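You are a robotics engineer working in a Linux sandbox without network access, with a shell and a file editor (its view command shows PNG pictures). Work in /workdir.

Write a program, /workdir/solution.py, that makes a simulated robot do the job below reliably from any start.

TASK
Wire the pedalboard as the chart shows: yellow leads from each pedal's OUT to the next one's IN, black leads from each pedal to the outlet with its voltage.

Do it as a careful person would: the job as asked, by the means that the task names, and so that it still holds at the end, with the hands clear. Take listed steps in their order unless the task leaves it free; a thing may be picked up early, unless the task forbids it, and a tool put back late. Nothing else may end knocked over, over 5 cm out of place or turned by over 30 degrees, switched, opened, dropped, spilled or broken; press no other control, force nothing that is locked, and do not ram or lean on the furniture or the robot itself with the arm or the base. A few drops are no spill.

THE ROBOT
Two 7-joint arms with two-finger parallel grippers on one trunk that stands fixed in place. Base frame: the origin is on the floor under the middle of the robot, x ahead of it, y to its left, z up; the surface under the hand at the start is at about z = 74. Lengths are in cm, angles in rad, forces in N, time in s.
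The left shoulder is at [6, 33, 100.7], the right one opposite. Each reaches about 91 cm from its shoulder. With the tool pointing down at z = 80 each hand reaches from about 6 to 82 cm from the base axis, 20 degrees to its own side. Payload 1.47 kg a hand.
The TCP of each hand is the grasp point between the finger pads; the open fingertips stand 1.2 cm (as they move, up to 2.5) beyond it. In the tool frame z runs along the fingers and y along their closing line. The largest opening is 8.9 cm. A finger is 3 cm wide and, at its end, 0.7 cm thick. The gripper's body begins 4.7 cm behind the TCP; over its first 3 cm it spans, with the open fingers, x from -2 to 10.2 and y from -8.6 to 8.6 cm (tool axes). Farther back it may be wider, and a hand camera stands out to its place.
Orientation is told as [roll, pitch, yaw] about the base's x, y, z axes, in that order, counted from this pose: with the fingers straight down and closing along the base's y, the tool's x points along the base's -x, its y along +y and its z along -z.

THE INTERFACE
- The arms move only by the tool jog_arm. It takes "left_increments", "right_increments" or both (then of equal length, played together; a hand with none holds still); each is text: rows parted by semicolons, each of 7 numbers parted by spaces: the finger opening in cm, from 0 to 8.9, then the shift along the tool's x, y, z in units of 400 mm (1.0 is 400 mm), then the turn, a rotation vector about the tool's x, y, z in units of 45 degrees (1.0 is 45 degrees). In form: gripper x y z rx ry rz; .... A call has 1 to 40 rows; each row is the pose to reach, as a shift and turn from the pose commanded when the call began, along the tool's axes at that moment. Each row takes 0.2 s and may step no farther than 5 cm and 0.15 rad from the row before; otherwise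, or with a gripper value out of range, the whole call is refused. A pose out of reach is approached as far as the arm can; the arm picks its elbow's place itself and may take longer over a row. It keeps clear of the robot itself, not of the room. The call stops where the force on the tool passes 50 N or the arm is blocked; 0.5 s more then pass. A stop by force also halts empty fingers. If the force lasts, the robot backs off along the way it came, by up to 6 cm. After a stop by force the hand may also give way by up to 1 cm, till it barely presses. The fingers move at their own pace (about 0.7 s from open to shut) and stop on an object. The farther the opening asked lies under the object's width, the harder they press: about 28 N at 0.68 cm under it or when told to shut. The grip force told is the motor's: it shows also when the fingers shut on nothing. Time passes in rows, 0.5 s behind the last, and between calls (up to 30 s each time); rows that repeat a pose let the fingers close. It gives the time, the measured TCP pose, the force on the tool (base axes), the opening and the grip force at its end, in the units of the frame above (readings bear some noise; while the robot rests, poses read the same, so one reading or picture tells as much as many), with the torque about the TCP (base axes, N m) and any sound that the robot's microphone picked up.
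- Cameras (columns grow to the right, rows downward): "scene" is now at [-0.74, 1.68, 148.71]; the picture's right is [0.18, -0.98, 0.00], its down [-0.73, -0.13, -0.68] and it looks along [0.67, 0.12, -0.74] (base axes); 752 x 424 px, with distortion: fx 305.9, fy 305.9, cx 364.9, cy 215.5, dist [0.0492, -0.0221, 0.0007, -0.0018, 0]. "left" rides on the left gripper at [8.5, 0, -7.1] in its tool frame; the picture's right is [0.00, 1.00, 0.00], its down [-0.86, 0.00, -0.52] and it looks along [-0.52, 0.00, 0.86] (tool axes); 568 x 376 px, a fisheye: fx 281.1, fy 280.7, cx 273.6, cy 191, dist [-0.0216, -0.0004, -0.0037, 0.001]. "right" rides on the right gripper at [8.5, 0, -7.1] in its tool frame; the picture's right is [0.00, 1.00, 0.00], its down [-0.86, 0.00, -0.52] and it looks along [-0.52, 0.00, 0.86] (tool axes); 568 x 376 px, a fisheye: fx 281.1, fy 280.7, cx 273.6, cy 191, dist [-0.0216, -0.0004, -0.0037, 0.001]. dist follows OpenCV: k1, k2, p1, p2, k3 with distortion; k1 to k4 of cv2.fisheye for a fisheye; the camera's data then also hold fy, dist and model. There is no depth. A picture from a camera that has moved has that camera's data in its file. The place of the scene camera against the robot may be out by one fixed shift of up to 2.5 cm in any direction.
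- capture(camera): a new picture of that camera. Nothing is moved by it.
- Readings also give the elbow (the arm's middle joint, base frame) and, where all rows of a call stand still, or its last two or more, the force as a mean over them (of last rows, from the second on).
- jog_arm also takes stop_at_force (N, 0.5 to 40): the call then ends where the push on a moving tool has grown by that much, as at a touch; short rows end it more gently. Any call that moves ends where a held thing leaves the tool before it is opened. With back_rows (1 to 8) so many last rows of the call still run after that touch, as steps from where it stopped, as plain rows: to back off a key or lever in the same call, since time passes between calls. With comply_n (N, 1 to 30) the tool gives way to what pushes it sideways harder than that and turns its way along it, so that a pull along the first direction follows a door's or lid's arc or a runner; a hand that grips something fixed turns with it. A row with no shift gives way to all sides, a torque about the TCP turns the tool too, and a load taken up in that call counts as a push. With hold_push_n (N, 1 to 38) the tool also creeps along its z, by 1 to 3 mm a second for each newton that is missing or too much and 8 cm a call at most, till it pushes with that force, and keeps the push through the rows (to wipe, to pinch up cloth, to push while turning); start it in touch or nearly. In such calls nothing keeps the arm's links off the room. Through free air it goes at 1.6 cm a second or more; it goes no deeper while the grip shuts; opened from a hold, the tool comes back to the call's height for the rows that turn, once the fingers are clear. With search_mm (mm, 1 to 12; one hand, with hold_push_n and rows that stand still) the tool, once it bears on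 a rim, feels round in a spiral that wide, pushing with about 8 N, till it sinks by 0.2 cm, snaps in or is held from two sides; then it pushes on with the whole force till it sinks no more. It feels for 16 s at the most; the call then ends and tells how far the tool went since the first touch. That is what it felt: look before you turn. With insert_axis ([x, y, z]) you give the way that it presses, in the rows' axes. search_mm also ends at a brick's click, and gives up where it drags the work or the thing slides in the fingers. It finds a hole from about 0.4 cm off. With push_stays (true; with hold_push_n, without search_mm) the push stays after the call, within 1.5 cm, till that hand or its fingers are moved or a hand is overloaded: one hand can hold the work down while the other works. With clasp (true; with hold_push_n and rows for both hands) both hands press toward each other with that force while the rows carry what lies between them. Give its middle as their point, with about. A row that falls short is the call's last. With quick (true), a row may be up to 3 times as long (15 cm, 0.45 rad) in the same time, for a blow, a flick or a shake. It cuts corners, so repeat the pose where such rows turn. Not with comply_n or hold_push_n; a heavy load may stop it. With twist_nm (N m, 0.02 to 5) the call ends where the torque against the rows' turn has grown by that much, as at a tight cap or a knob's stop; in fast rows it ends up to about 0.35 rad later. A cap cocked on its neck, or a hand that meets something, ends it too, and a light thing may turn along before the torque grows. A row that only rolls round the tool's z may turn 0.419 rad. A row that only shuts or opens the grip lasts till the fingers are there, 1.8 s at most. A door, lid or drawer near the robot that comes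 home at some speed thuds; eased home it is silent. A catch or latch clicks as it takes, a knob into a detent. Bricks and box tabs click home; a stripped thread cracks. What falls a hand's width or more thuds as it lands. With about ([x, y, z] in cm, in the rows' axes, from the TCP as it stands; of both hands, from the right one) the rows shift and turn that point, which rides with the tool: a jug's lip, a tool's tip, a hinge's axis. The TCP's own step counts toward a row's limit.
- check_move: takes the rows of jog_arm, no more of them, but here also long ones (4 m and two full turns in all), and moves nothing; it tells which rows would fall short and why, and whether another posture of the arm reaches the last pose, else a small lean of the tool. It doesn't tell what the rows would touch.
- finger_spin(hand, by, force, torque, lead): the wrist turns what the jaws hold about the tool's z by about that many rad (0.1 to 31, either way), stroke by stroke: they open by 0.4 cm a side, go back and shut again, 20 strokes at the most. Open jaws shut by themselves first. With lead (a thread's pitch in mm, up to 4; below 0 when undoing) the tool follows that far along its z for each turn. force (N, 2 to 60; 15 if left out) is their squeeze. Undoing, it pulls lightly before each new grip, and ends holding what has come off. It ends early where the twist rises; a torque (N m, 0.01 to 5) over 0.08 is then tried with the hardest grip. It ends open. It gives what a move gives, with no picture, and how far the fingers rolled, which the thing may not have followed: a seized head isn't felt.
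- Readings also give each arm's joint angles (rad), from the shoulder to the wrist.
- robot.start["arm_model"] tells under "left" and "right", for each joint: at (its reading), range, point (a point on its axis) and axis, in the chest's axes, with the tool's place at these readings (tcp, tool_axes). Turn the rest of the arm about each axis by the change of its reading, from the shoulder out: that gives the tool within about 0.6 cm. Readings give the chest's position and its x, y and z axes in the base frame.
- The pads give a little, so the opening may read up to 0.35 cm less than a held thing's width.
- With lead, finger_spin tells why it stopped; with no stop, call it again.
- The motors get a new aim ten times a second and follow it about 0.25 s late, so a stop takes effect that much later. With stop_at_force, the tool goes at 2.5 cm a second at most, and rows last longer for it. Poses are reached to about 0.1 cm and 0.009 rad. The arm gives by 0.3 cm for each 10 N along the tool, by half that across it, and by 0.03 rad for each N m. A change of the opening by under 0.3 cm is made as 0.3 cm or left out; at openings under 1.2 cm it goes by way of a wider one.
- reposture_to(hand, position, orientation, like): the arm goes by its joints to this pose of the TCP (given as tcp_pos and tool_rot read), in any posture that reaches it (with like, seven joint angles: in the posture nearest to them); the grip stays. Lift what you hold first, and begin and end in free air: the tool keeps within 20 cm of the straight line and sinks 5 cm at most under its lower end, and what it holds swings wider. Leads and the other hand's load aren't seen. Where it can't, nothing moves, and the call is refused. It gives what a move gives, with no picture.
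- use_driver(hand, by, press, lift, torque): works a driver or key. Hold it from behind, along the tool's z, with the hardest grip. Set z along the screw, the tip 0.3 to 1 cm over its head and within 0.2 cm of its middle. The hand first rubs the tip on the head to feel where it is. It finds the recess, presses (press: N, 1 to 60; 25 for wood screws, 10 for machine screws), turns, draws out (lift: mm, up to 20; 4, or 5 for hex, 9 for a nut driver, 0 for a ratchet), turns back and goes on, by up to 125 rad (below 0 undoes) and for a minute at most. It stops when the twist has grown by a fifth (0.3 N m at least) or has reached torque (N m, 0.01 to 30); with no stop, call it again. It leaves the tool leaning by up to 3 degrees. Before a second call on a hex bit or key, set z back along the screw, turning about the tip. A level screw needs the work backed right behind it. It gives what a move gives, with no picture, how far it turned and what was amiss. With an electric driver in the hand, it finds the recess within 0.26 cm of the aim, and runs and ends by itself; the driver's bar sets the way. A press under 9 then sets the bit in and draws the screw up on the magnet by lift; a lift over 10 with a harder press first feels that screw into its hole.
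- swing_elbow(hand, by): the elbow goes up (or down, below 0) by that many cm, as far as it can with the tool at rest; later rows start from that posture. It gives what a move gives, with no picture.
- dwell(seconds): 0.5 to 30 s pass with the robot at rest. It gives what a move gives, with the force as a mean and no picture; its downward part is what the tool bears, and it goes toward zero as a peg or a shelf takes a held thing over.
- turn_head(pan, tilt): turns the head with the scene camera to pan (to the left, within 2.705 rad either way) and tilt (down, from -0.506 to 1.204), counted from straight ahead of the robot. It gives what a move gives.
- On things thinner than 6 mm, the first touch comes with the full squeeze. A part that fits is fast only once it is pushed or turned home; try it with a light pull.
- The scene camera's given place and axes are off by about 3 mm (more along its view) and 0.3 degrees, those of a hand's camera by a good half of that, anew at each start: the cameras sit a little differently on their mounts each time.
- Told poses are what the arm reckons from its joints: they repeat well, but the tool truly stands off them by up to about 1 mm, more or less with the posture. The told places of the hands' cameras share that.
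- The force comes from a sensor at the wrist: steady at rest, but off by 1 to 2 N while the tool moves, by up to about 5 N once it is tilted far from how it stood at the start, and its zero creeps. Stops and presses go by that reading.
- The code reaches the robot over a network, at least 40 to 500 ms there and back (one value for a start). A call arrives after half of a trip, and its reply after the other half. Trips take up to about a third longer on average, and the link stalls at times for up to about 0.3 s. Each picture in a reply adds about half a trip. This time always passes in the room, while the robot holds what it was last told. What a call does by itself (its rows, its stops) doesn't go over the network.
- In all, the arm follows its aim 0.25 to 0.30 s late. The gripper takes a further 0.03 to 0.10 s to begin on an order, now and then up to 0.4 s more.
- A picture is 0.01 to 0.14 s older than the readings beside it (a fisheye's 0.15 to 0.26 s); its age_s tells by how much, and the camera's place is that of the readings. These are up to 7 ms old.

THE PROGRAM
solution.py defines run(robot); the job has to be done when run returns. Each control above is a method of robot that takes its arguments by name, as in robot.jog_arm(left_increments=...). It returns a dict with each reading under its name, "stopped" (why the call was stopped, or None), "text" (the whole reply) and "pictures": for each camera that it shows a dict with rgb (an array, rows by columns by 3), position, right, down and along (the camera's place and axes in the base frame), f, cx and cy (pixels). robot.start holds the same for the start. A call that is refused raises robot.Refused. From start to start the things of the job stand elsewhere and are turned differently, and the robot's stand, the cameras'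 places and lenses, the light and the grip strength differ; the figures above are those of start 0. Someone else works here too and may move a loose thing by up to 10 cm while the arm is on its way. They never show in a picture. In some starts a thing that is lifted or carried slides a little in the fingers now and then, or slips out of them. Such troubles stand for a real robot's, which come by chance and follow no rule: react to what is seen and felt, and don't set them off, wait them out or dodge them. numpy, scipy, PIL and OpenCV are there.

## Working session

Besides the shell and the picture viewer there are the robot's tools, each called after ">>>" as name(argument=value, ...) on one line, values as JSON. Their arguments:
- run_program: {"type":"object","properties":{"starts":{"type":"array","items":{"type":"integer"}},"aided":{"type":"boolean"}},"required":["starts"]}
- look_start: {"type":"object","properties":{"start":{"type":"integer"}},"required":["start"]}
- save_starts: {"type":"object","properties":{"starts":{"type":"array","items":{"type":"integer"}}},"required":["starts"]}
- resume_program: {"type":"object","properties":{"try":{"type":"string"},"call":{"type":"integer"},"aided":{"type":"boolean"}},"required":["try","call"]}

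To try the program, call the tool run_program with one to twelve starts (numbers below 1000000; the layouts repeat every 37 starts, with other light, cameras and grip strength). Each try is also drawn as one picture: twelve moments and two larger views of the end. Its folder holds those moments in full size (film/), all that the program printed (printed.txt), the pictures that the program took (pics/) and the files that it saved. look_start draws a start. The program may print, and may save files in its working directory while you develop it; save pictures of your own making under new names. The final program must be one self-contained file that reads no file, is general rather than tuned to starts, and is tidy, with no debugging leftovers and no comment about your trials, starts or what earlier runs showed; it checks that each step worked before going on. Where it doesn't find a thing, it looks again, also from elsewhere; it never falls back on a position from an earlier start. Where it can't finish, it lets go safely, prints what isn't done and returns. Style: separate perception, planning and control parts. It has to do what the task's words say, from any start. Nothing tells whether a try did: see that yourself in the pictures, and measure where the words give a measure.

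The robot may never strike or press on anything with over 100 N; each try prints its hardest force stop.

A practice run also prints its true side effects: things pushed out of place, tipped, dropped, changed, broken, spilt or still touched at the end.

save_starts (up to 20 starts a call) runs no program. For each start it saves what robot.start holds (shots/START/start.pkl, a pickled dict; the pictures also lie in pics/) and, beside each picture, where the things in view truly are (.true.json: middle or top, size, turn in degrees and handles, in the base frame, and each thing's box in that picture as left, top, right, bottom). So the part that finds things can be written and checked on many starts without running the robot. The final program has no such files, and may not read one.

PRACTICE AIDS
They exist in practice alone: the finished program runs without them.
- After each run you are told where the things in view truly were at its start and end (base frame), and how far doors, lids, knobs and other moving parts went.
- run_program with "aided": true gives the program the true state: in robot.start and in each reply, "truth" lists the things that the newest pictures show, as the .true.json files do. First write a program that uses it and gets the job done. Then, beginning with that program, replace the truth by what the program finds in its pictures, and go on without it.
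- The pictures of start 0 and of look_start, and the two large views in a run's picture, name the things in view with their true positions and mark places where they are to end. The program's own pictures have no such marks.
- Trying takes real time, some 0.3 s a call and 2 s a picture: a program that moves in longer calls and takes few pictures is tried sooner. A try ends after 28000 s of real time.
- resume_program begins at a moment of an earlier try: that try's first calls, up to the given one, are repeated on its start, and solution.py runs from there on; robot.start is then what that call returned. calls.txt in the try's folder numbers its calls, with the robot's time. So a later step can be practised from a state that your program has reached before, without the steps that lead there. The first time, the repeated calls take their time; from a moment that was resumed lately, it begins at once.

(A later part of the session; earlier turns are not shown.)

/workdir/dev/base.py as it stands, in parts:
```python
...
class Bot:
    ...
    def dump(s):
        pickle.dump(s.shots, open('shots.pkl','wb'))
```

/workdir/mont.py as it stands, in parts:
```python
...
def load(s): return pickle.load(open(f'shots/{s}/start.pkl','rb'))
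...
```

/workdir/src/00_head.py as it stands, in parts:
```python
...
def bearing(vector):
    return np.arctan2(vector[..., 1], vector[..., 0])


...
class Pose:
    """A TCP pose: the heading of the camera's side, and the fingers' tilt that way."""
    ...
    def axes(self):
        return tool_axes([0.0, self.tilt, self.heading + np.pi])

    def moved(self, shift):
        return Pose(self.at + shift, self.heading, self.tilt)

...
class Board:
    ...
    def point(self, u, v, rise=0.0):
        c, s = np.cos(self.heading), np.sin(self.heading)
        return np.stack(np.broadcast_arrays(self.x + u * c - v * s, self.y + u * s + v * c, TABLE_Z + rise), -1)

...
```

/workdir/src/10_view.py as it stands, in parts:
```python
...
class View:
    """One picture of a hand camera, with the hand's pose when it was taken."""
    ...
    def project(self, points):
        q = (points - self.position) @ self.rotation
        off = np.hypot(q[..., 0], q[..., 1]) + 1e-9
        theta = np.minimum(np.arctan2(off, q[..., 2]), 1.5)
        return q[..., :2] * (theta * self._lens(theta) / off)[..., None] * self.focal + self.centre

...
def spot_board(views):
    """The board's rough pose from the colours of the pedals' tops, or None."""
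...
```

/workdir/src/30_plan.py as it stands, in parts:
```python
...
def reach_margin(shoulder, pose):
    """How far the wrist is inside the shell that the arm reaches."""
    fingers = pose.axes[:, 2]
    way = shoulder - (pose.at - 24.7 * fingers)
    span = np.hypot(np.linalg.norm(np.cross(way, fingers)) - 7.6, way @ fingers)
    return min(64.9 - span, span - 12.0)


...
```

View /workdir/v/a.png

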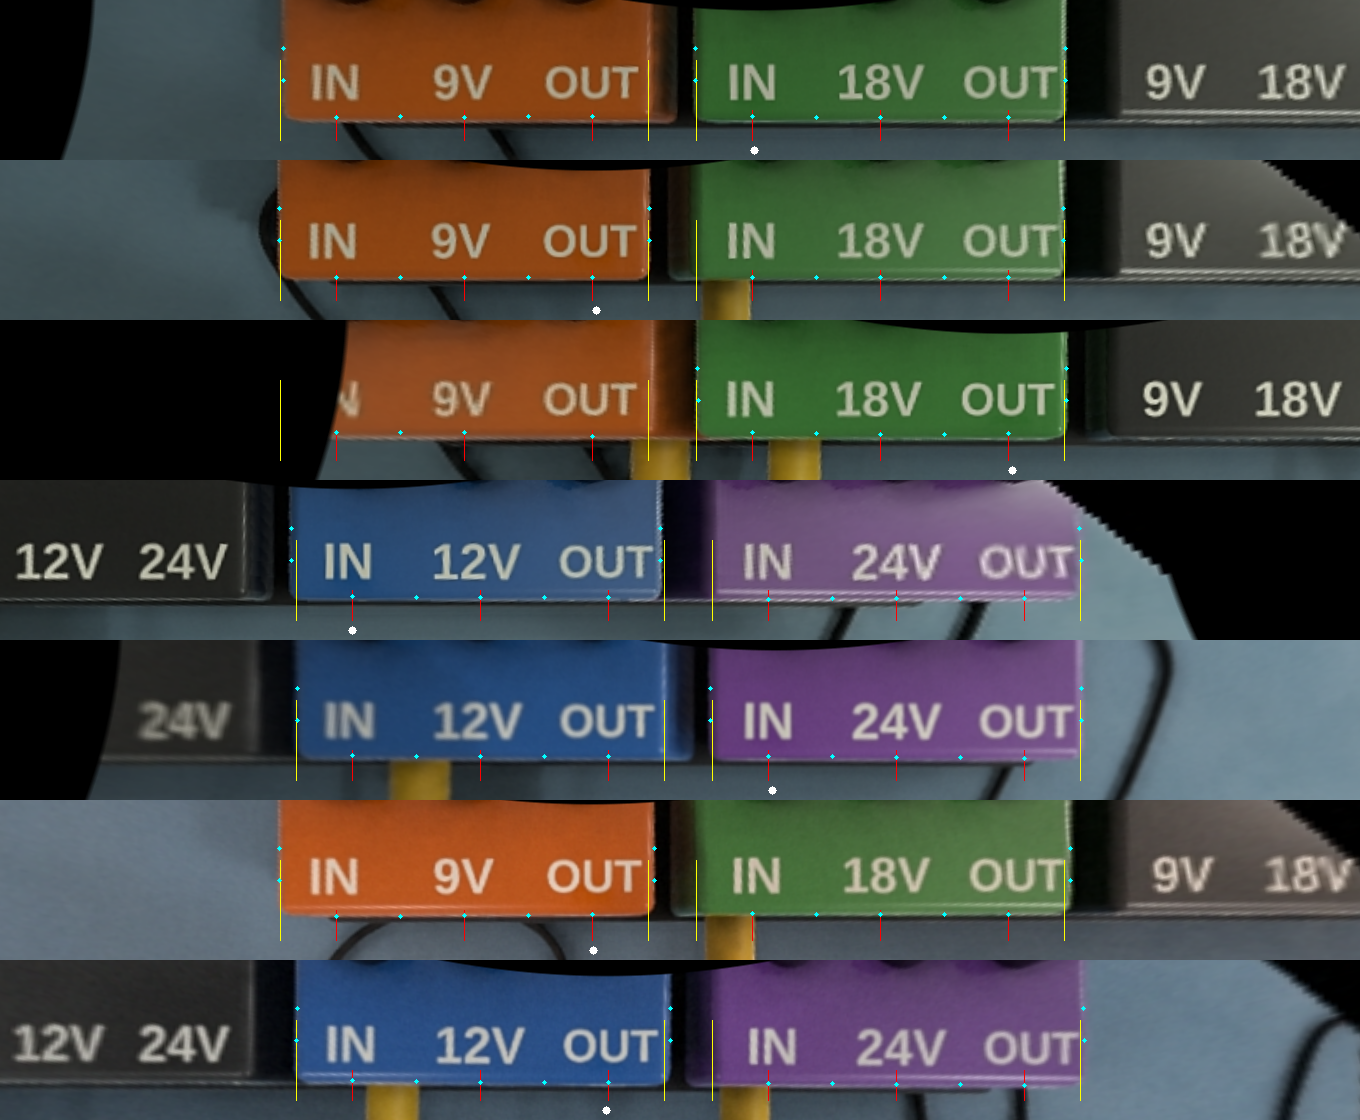

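```bash
cd /workdir; cat dev/cam.py | head -40; cat dev/t_plan.py
```

```text
import numpy as np, cv2
class View:
    def __init__(s,p):
        s.rgb=p['rgb']; s.pos=np.array(p['position'],float)
        R=np.array([p['right'],p['down'],p['along']],float).T
        u,_,vt=np.linalg.svd(R); s.R=u@vt
        s.f=np.array([p['f'],p.get('fy',p['f'])]); s.c=np.array([p['cx'],p['cy']]); s.k=np.array(p['dist'],float); s.fish=p['model']=='fisheye'
    def project(s,P):
        q=(np.asarray(P,float)-s.pos)@s.R
        if s.fish:
            r=np.hypot(q[...,0],q[...,1])+1e-12; t=np.arctan2(r,q[...,2]); t2=t*t; k=s.k
            d=t*(1+t2*(k[0]+t2*(k[1]+t2*(k[2]+t2*k[3]))))
            return q[...,:2]*(d/r)[...,None]*s.f+s.c
        x=q[...,0]/q[...,2]; y=q[...,1]/q[...,2]; r2=x*x+y*y; k1,k2,p1,p2,k3=s.k
        g=1+r2*(k1+r2*(k2+r2*k3))
        return np.stack([x*g+2*p1*x*y+p2*(r2+2*x*x),y*g+p1*(r2+2*y*y)+2*p2*x*y],-1)*s.f+s.c
    def ray(s,uv):
        m=(np.asarray(uv,float)-s.c)/s.f
        if s.fish:
            d=np.hypot(m[...,0],m[...,1])+1e-12; t=d.copy(); k=s.k
            for _ in range(8):
                t2=t*t; t=d/(1+t2*(k[0]+t2*(k[1]+t2*(k[2]+t2*k[3]))))
            q=np.concatenate([m*(np.sin(t)/d)[...,None],np.cos(t)[...,None]],-1)
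        else:
            K=np.eye(3); n=cv2.undistortPoints(m.reshape(-1,1,2),K,s.k).reshape(m.shape)
            q=np.concatenate([n,np.ones_like(n[...,:1])],-1); q/=np.linalg.norm(q,axis=-1,keepdims=True)
        return q@s.R.T
    def onz(s,uv,z):
        d=s.ray(uv); return s.pos+d*((z-s.pos[2])/d[...,2])[...,None]
def tri(obs):
    A=np.zeros((3,3)); b=np.zeros(3)
    for v,uv in obs:
        d=v.ray(uv); M=np.eye(3)-np.outer(d,d); A+=M; b+=M@v.pos
    P=np.linalg.solve(A,b)
    return P,[round(float(np.linalg.norm(v.project(P)-uv)),2) for v,uv in obs]
exec(open('/workdir/dev/util.py').read())
def log(*a): pass
st=pickle.load(open('shots/0/start.pkl','rb'))
rob=types.SimpleNamespace(start=st)
for d in sorted(glob.glob('runs/009_*')+glob.glob('runs/011_*')):
    d=d[5:]; V=allshots(d); b=spot_board(V[:2]); b=measure_board(V[2],b); line=d+' '
    J=Job(rob); J.board=b
    O=[v for v in V if abs(tilt_of(v)-0.33)<0.03]
    for v,link in ((O[0],CHART[0]),(O[0],CHART[3]),(O[1],CHART[5])):
        m=TableMap(v,b); t0=time.time(); P=J.loose_plugs(m,link.kind)
        C=sorted(filter(None,[J.rate_first(m,link,p,P) for p in P if p.range<48]),key=lambda c:c[0])
        c,p,tw,g=C[0]
        line+='| %s tw %s %s '%(np.array(b.local(p.middle)).round(0),tw is not None and np.array(b.local(tw.middle)).round(0),g and (g.hand[0],g.socket,round(float(g.crowding),2),g.pose.tilt,bool(g.direct)))+('H' if link.kind is POWER and may_be_hooked(m,p,tw) else '')
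    path,_=m.follow(POWER,p.tail,p.heading+np.pi); T=plan_tug(m,POWER,path[:40][::-1],0.0,False,J.arms['right'],set())
    print(line,'%.1f'%(time.time()-t0), T and np.array(b.local(T.goal.at)), np.array(b.local(plan_set_down(m,p.middle,[J.arms['right'].shoulder]))))
```

```bash
cd /workdir; cat > dev/t_boards.py <<'E'
from dev.util import *
import dev.cam as C
out=[]
for s in range(37):
    p=pickle.load(open(f'shots/{s}/start.pkl','rb'))['pictures']['scene']
    v=C.View(p)
    class V:
        def sample(self,g):
            uv=v.project(g).astype(np.float32); return cv2.remap(np.float32(v.rgb),uv[...,0],uv[...,1],cv2.INTER_LINEAR)
    b=spot_board([V()]); out.append(b and (b.x,b.y,b.heading))
    line=f'{s} '+(f'{b.x:.1f} {b.y:.1f} {b.heading:.2f} ' if b else 'none')
    if b:
      for sh,spots in (((6,-33,100.7),[(3.5,3.5),(3.5,0),(3.5,-3.5),(8.3,-9.3),(8.3,-14.7),(8.3,-25.1)]),((6,33,100.7),[(3.5,-3.5),(3.5,0),(3.5,3.5),(8.3,9.3),(8.3,14.7),(8.3,25.1)])):
        line+=' | '
        for u,vv in spots:
            tip=b.point(u,vv,7); h=bearing(tip-np.array(sh)); ok=None
            for t in np.arange(0,1.01,0.1):
                P=Pose(tip,h,t); P=P.moved(-2.5*P.axes[:,2])
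                if reach_margin(np.array(sh),P)>3: ok=t; break
            line+=' -- ' if ok is None else f'{ok:.1f} '
    print(line)
pickle.dump(out,open('v/boards.pkl','wb'))
E
python -m dev.t_boards
```

```text
0 68.0 15.0 -0.03  | 0.6 0.5 0.4 0.5 0.4 0.2  | 0.0 0.0 0.0 0.1 0.1 0.1 
1 61.5 2.5 -0.08  | 0.1 0.0 0.0 0.0 0.0 0.0  | 0.0 0.0 0.0 0.0 0.0 0.0 
2 none
3 62.0 13.0 0.00  | 0.4 0.3 0.2 0.2 0.1 0.0  | 0.0 0.0 0.0 0.0 0.0 0.0 
4 56.5 14.0 -0.03  | 0.2 0.1 0.1 0.1 0.0 0.0  | 0.0 0.0 0.0 0.0 0.0 0.0 
5 62.5 4.5 -0.03  | 0.2 0.1 0.0 0.1 0.0 0.0  | 0.0 0.0 0.0 0.0 0.0 0.0 
6 none
7 67.5 13.5 -0.16  | 0.6 0.5 0.4 0.4 0.2 0.0  | 0.0 0.0 0.0 0.2 0.2 0.2 
8 62.0 8.0 0.00  | 0.2 0.2 0.1 0.1 0.1 0.0  | 0.0 0.0 0.0 0.0 0.0 0.0 
9 none
10 67.0 6.5 0.03  | 0.4 0.3 0.2 0.3 0.2 0.1  | 0.1 0.1 0.0 0.1 0.1 0.0 
11 70.5 14.5 -0.16  | 0.7 0.6 0.5 0.5 0.4 0.2  | 0.1 0.1 0.1 0.3 0.3 0.3 
12 57.0 14.0 -0.03  | 0.2 0.2 0.1 0.1 0.0 0.0  | 0.0 0.0 0.0 0.0 0.0 0.0 
13 none
14 60.0 9.0 -0.03  | 0.2 0.1 0.1 0.1 0.0 0.0  | 0.0 0.0 0.0 0.0 0.0 0.0 
15 59.0 4.5 -0.05  | 0.1 0.0 0.0 0.0 0.0 0.0  | 0.0 0.0 0.0 0.0 0.0 0.0 
16 51.5 7.5 0.00  | 0.0 0.0 0.0 0.0 0.0 0.0  | 0.0 0.0 0.0 0.0 0.0 0.0 
17 56.0 -2.0 -0.05  | 0.0 0.0 0.0 0.0 0.0 0.0  | 0.0 0.0 0.0 0.0 0.0 0.0 
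18 63.5 7.5 -0.05  | 0.3 0.2 0.1 0.2 0.1 0.0  | 0.0 0.0 0.0 0.0 0.0 0.0 
19 57.5 2.0 0.00  | 0.0 0.0 0.0 0.0 0.0 0.0  | 0.0 0.0 0.0 0.0 0.0 0.0 
20 69.0 11.0 0.00  | 0.6 0.5 0.4 0.4 0.4 0.2  | 0.1 0.1 0.0 0.2 0.1 0.1 
21 52.5 12.0 0.00  | 0.1 0.0 0.0 0.0 0.0 0.0  | 0.0 0.0 0.0 0.0 0.0 0.0 
22 59.5 7.0 0.00  | 0.1 0.1 0.0 0.0 0.0 0.0  | 0.0 0.0 0.0 0.0 0.0 0.0 
23 60.0 8.0 0.00  | 0.2 0.1 0.0 0.1 0.0 0.0  | 0.0 0.0 0.0 0.0 0.0 0.0 
24 49.5 14.0 0.00  | 0.0 0.0 0.0 0.0 0.0 0.0  | 0.0 0.0 0.0 0.0 0.0 0.0 
25 63.5 2.5 0.05  | 0.2 0.1 0.1 0.1 0.1 0.0  | 0.1 0.0 0.0 0.0 0.0 0.0 
26 52.0 12.5 0.00  | 0.1 0.0 0.0 0.0 0.0 0.0  | 0.0 0.0 0.0 0.0 0.0 0.0 
27 64.5 12.0 -0.08  | 0.4 0.3 0.2 0.3 0.2 0.0  | 0.0 0.0 0.0 0.0 0.0 0.0 
28 59.5 10.0 0.00  | 0.2 0.1 0.1 0.1 0.0 0.0  | 0.0 0.0 0.0 0.0 0.0 0.0 
29 60.0 4.0 0.00  | 0.1 0.0 0.0 0.0 0.0 0.0  | 0.0 0.0 0.0 0.0 0.0 0.0 
30 63.5 18.5 -0.10  | 0.6 0.5 0.4 0.3 0.2 0.0  | 0.0 0.0 0.0 0.0 0.0 0.1 
31 54.5 4.5 0.00  | 0.0 0.0 0.0 0.0 0.0 0.0  | 0.0 0.0 0.0 0.0 0.0 0.0 
32 60.5 14.0 -0.03  | 0.3 0.3 0.2 0.2 0.1 0.0  | 0.0 0.0 0.0 0.0 0.0 0.0 
33 52.5 3.5 0.05  | 0.0 0.0 0.0 0.0 0.0 0.0  | 0.0 0.0 0.0 0.0 0.0 0.0 
34 68.5 -0.5 0.00  | 0.3 0.2 0.2 0.2 0.2 0.1  | 0.3 0.2 0.2 0.3 0.2 0.1 
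35 64.0 2.5 0.03  | 0.2 0.1 0.1 0.1 0.1 0.0  | 0.1 0.0 0.0 0.1 0.0 0.0 
36 66.0 8.0 -0.05  | 0.4 0.3 0.2 0.3 0.2 0.0  | 0.1 0.0 0.0 0.1 0.1 0.1 
```

```bash
cd /workdir; sed -n 1,100p runs/012_start13/log.txt | cut -c1-150 | sed 's/err .*F \[/F [/; s/ q \[.*\]//' 
```

```text
  1 r travel0 t3 r3 [ 36.01 -52.03 103.69] F [ 0.  -0.3 -0.1] gap 8.89 q [-0.6 -0.6  0.   2.4  0.   1.1
  2 l travel0 t7 r8 [ 52.03  30.05 100.03] F [-0.2  0.  -0.1] gap 8.89 q [ 0.  -0.4  0.   2.5 -0.1  0.4  0.1
  [shot 0 call 3]
  4 l travel0 t9 r11 [ 35.98  52.07 103.71] F [-0.2 -0.3 -0.2] gap 8.89 q [-0.6 -0.6  0.   2.4  0.   1.1 
  5 r travel0 t12 r14 [ 51.99 -15.09 100.02] F [-0.2 -0.2 -0.1] gap 8.89 q [ 0.4 -0.2 -0.   2.4 -0.4  0.
  [shot 1 call 6]
  7 r travel0 t14 r17 [ 55.09 -11.71  92.98] F [-0.4  0.  -0.1] gap 8.89 q [ 0.6  0.  -0.2  2.3 -1.   0
  8 r jog4 t16 r19 [ 55.11 -11.61  83.51] F [-0.1 -0.3 -0.2] gap 8.89 q [ 0.8  0.3 -0.4  2.3 -1.4  0.2 
  [shot 2 call 9]
BOARD right Board(x=np.float64(68.78575667025592), y=np.float64(2.934587617427078), heading=np.float64(-0.017675580453212617))
  10 r jog3 t18 r22 [ 55.1  -11.64  93.06] F [-0.1 -0.3 -0.1] gap 8.89 q [ 0.7  0.  -0.3  2.3 -0.9  0.3
  11 r travel0 t20 r25 [ 35.97 -51.93 103.75] F [ 0.  -0.2  0.2] gap 8.89 q [-0.6 -0.6 -0.   2.4  0.   
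  12 l travel0 t22 r27 [56.09 18.12 93.06] F [-0.3 -0.1  0. ] gap 8.89 q [-0.4 -0.   0.7  2.4 -0.8  0.2
  13 l jog4 t24 r28 [56.04 18.16 83.47] F [ 0.1 -0.2 -0.1] gap 8.89 q [-0.4  0.3  0.6  2.3 -1.8  0.2  1
  [shot 3 call 14]
BOARD left Board(x=np.float64(68.96145778220976), y=np.float64(2.92355169164698), heading=np.float64(-0.024900689344680982))
LINK ('FUZZ OUT', 'PHASER IN') attempt 0 empty ['FUZZ OUT', 'PHASER IN']
  15 l jog3 t26 r31 [55.99 18.17 92.98] F [ 0.1 -0.3  0.7] gap 8.89 q [-0.4 -0.1  0.7  2.4 -0.8  0.2  1
  16 l travel0 t27 r33 [48.43 20.6  99.56] F [ 0.2 -0.4 -0.5] gap 8.89 q [ 0.3 -0.3 -0.   2.4 -0.1  0.8
  [shot 4 call 17]
FIRST 6 [-12.75  16.91] 2.17 twin [-16.06  14.61] cost -0.78 ('left', 'PHASER IN', np.float64(0.0), np.True_)
  18 l travel0 t32 r42 [57.17 19.37 92.97] F [-0.5  0.2 -0.2] gap 8.89 q [ 0.4  0.3 -0.2  1.8 -0.   1.2  
  19 l jog3 t34 r43 [57.17 19.41 83.51] F [ 0.  -0.4  0.1] gap 2.77  
  [shot 5 call 20]
HOVER (array([ 0.04, -0.33,  0.  ]), np.float64(0.01), np.float32(0.97)) (np.float64(0.0), 2.5999999999999996, 0.1)
  21 l jog3 t35 r46 [57.19 19.   78.67] F [-0.2 -0.2  0. ] gap 2.47 q [ 0.4  0.5 -0.2  1.9  0.   0.8  2.5
  22 l jog5 t37 r48 [57.34 19.07 76.69] F [-0.1 -0.1 -0.3] gap 2.47 s
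  23 l jog1 t38 r51 [57.33 19.07 76.68] F [-0.1 -0.2 -0.2] gap 1.41 q [ 0.4  0.6 -0.2  1.9  0.   0.8  2.5
  [shot 6 call 24]
HOLD 1.41 [2.08 0.   2.2 ] [ 0.04 -0.04]
CARRY hooked False
  25 l jog40 t47 r81 [59.88 18.33 84.44] F [ 0.  -0.1 -0.4] gap 1.41 q [ 0.2  0.4  0.1  2.  -0.1  0.7  
  26 l jog3 t49 r87 [61.46 18.31 84.56] F [ 0.1  0.  -0.3] gap 1.41
  [shot 7 call 27]
HOLD 1.41 [ 2.11 -0.02  2.2 ] [0.01 0.03]
  28 l jog1 t50 r91 [63.35 18.31 84.52] F [ 0.   0.  -0.4] gap 1.41 q [ 0.1  0.5  0.1  1.8 -0.1  0.8  0
  29 l jog8 t52 r101 [63.42 18.2  80.73] F [-0.1 -0.1 -0.2] gap 1.41 q [ 0.2  0.5  0.1  1.8 -0.1  0.7  
  30 l jog1 t53 r104 [63.43 18.2  80.71] F [-0.1 -0.1 -0.4] gap 1.41 q [ 0.2  0.5  0.1  1.8 -0.1  0.7  
  31 l jog1 t54 r106 [63.43 18.32 80.7 ] F [-0.1 -0.1 -0.3] gap 1.41 q [ 0.2  0.5  0.1  1.8 -0.1  0.7  
  32 l jog3 t60 r128 [67.11 18.15 80.7 ] F [-0.7 -1.1 -0.2] gap 1.41 q [ 0.2  0.7  0.1  1.6 -0.1  0.8  
INSERT PHASER IN True off [ 0.11 -0.03 -0.01] tilt -0.04 yaw 0.00
SEATED PHASER IN
  33 l jog1 t62 r131 [67.1  18.15 80.7 ] F [ 0.  -0.4 -0.2] gap 2.05 q [ 0.2  0.7  0.1  1.6 -0.1  0.8  
  34 l jog4 t63 r133 [67.11 18.1  92.92] F [ 0.1 -0.1 -0.5] gap 2.05 q [ 0.2  0.5  0.1  1.5 -0.1  1.1  
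LINK ('FUZZ OUT', 'PHASER IN') attempt 1 empty ['FUZZ OUT']
  35 l travel0 t65 r136 [49.39 21.67 99.54] F [ 0.  -0.3 -0.1] gap 2.05 q [ 0.3 -0.3  0.   2.4 -0.1  0.
  36 l jog2 t66 r137 [49.44 21.54 99.41] F [ 0.1 -0.2 -0.2] gap 8.89 q [ 0.3 -0.3  0.   2.4 -0.1  0.8  
  [shot 8 call 37]
SECOND [([-15.8, 25.4], 1.6, 1.7), ([-17.9, 2.2], 1.2, 240.8), ([-14.2, 0.7], 1.2, 252.7), ([-13.6, -16.7], 1.8, 1934.7), ([-9.7, -15.9], 1.8, 1844.6)
  grasp ('left', np.float64(0.0), np.True_, np.float64(0.21814814823639236))
  38 l travel0 t69 r142 [53.8  27.75 93.01] F [ 0.  -0.1 -0.1] gap 8.89 q [ 0.3  0.1 -0.1  2.  -0.1  1.  
  39 l jog3 t71 r143 [53.82 27.8  83.39] F [-0.3 -0.5 -0.3] gap 2.81 q [ 0.3  0.2 -0.2  2.2 -0.1  0.8  1.
  [shot 9 call 40]
HOVER (array([-0.08, -0.37,  0.  ]), np.float64(-0.02), np.float32(0.97)) (np.float64(0.0), 2.5999999999999996, 0.1)
  41 l jog3 t72 r146 [53.78 27.39 78.79] F [-0.2 -0.3  0. ] gap 2.47 
  42 l jog5 t74 r148 [53.69 27.39 76.65] F [-0.1 -0.5  1.1] gap 2.51 q [ 0.3  0.4 -0.2  2.2 -0.   0.6  1.
  43 l jog1 t75 r151 [53.7  27.39 76.65] F [ 0.2 -0.1 -0.1] gap 1.41 
  [shot 10 call 44]
HOLD 1.41 [2.03 0.   2.17] [-0.03 -0.  ]
CARRY hooked False
  45 l jog35 t83 r180 [61.69 22.31 84.44] F [ 0.2  0.  -0.5] gap 1.37 q [ 0.1  0.4  0.1  1.9 -0.1  0.7 
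  [shot 11 call 46]
HOLD 1.37 [ 2.   -0.    2.16] [0.09 0.01]
  47 l jog1 t84 r184 [63.52 22.27 84.45] F [ 0.2  0.  -0.4] gap 1.37 q [ 0.1  0.5  0.1  1.8 -0.1  0.8  
  48 l jog8 t87 r193 [63.53 22.24 80.63] F [ 0.1 -0.1 -0.2] gap 1.37 q [ 0.1  0.5  0.1  1.9 -0.1  0.7  
  49 l jog3 t94 r220 [67.43 22.16 80.68] F [ 2.1 -0.3 -1.7] gap 1.37 q [ 0.1  0.6  0.1  1.6 -0.1  0.8  
INSERT FUZZ OUT True off [ 0.29 -0.01  0.  ] tilt -0.03 yaw -0.00
SEATED FUZZ OUT
  50 l jog1 t95 r222 [67.42 22.16 80.67] F [-0.1 -0.2 -0.4] gap 2.05 q [ 0.1  0.6  0.1  1.6 -0.1  0.8  
  51 l jog4 t97 r225 [67.27 22.15 93.  ] F [-0.1 -0.4 -0.2] gap 2.09 q [ 0.1  0.5  0.1  1.5 -0.1  1.1  
LINK ('FUZZ OUT', 'PHASER IN') attempt 2 empty []
LINK ('PHASER OUT', 'DELAY IN') attempt 0 empty ['PHASER OUT', 'DELAY IN']
  52 l travel0 t99 r228 [48.04  3.44 99.54] F [ 0.  -0.3 -0.2] gap 2.09 q [ 0.6 -0.1  0.   2.1 -0.3  0.
  53 l jog2 t102 r231 [47.92  3.43 99.44] F [ 0.1 -0.3 -0.1] gap 8.89 q [ 0.6 -0.1  0.   2.1 -0.3  0.8 
  [shot 12 call 54]
FIRST 4 [-14.01   0.98] 1.20 twin [-17.75   2.43] cost 0.21 ('right', 'DELAY IN', np.float64(0.0), np.True_)
  55 l travel0 t106 r238 [ 35.95  52.07 103.71] F [-0.1 -0.1 -0.3] gap 8.89 q [-0.6 -0.6  0.   2.4  0.   
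  56 r travel0 t108 r241 [54.57  3.49 92.88] F [-0.4 -0.5 -1. ] gap 8.89 q [ 0.5  0.4  0.1  1.6  0.   1. 
  57 r jog3 t109 r243 [54.73  3.35 83.67] F [0.3 0.  0.1] gap 2.81
  [shot 13 call 58]
HOVER (array([-0.16, -0.66,  0.  ]), np.float64(-0.02), np.float32(0.99)) (np.float64(0.0), 2.5999999999999996, 0.1)
  59 r jog3 t111 r246 [54.44  2.71 78.67] F [-0.1 -0.1 -0.1] gap 2.47 q [ 0.5  0.6  0.1  1.8 -0.   0.7 -0
  60 r jog5 t112 r248 [54.45  2.72 76.66] F [-0.1  0.1  0.1] gap 2.47 q [ 0.5  0.7  0.1  1.8 -0.   0.7 -0
  61 r jog1 t114 r251 [54.41  2.75 76.65] F [-0.1 -0.1  0. ] gap 1.41 q [ 0.5  0.6  0.1  1.8 -0.   0.6 -0
  [shot 14 call 62]
HOLD 1.41 [2.04 0.   2.16] [0.12 0.11]
CARRY hooked False
  63 r jog40 t123 r278 [58.75 -5.6  84.45] F [-0.2 -0.2 -0.5] gap 1.41 q [ 0.7  0.5 -0.2  1.8  0.1  0.8
  64 r jog4 t124 r283 [60.65 -5.69 84.46] F [-0.3 -0.1 -0.5] gap 1.41 q [ 0.6  0.5 -0.2  1.7  0.1  0.8 
  [shot 15 call 65]
HOLD 1.41 [2.16 0.06 2.17] [0.01 0.1 ]
  66 r jog2 t125 r287 [62.65 -5.72 84.5 ] F [-0.2  0.  -0.4] gap 1.41 q [ 0.6  0.6 -0.2  1.6  0.1  0.9 
  67 r jog8 t128 r295 [62.65 -5.56 80.63] F [-0.2 -0.1 -0.5] gap 1.41 q [ 0.6  0.7 -0.2  1.6  0.1  0.8 
  68 r jog1 t129 r298 [62.63 -5.71 80.74] F [-0.2 -0.1 -0.5] gap 1.41 q [ 0.6  0.7 -0.2  1.6  0.1  0.8 
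  69 r jog1 t130 r301 [62.67 -5.61 80.61] F [-0.1 -0.1 -0.4] gap 1.41 q [ 0.6  0.7 -0.2  1.6  0.1  0.8 
  70 r jog3 t135 r322 [65.36 -5.74 80.67] F [-1.1 -0.8  0.1] gap 1.41 q [ 0.6  0.8 -0.2  1.4  0.1  0.9 
INSERT DELAY IN False off [-0.9  -0.03 -0.01] tilt -0.04 yaw 0.01
  71 r jog6 t137 r332 [62.64 -5.73 80.59] F [-0.1  0.  -0.6] gap 1.37 q [ 0.6  0.7 -0.2  1.6  0.1  0.8 
  72 r jog1 t137 r337 [62.72 -5.69 80.73] F [-0.1 -0.1 -0.1] gap 1.37 q [ 0.6  0.7 -0.2  1.6  0.1  0.8 
  73 r jog1 t138 r340 [62.7  -5.65 80.72] F [-0.2 -0.3 -0.3] gap 1.37 q [ 0.6  0.7 -0.2  1.6  0.1  0.8 
```

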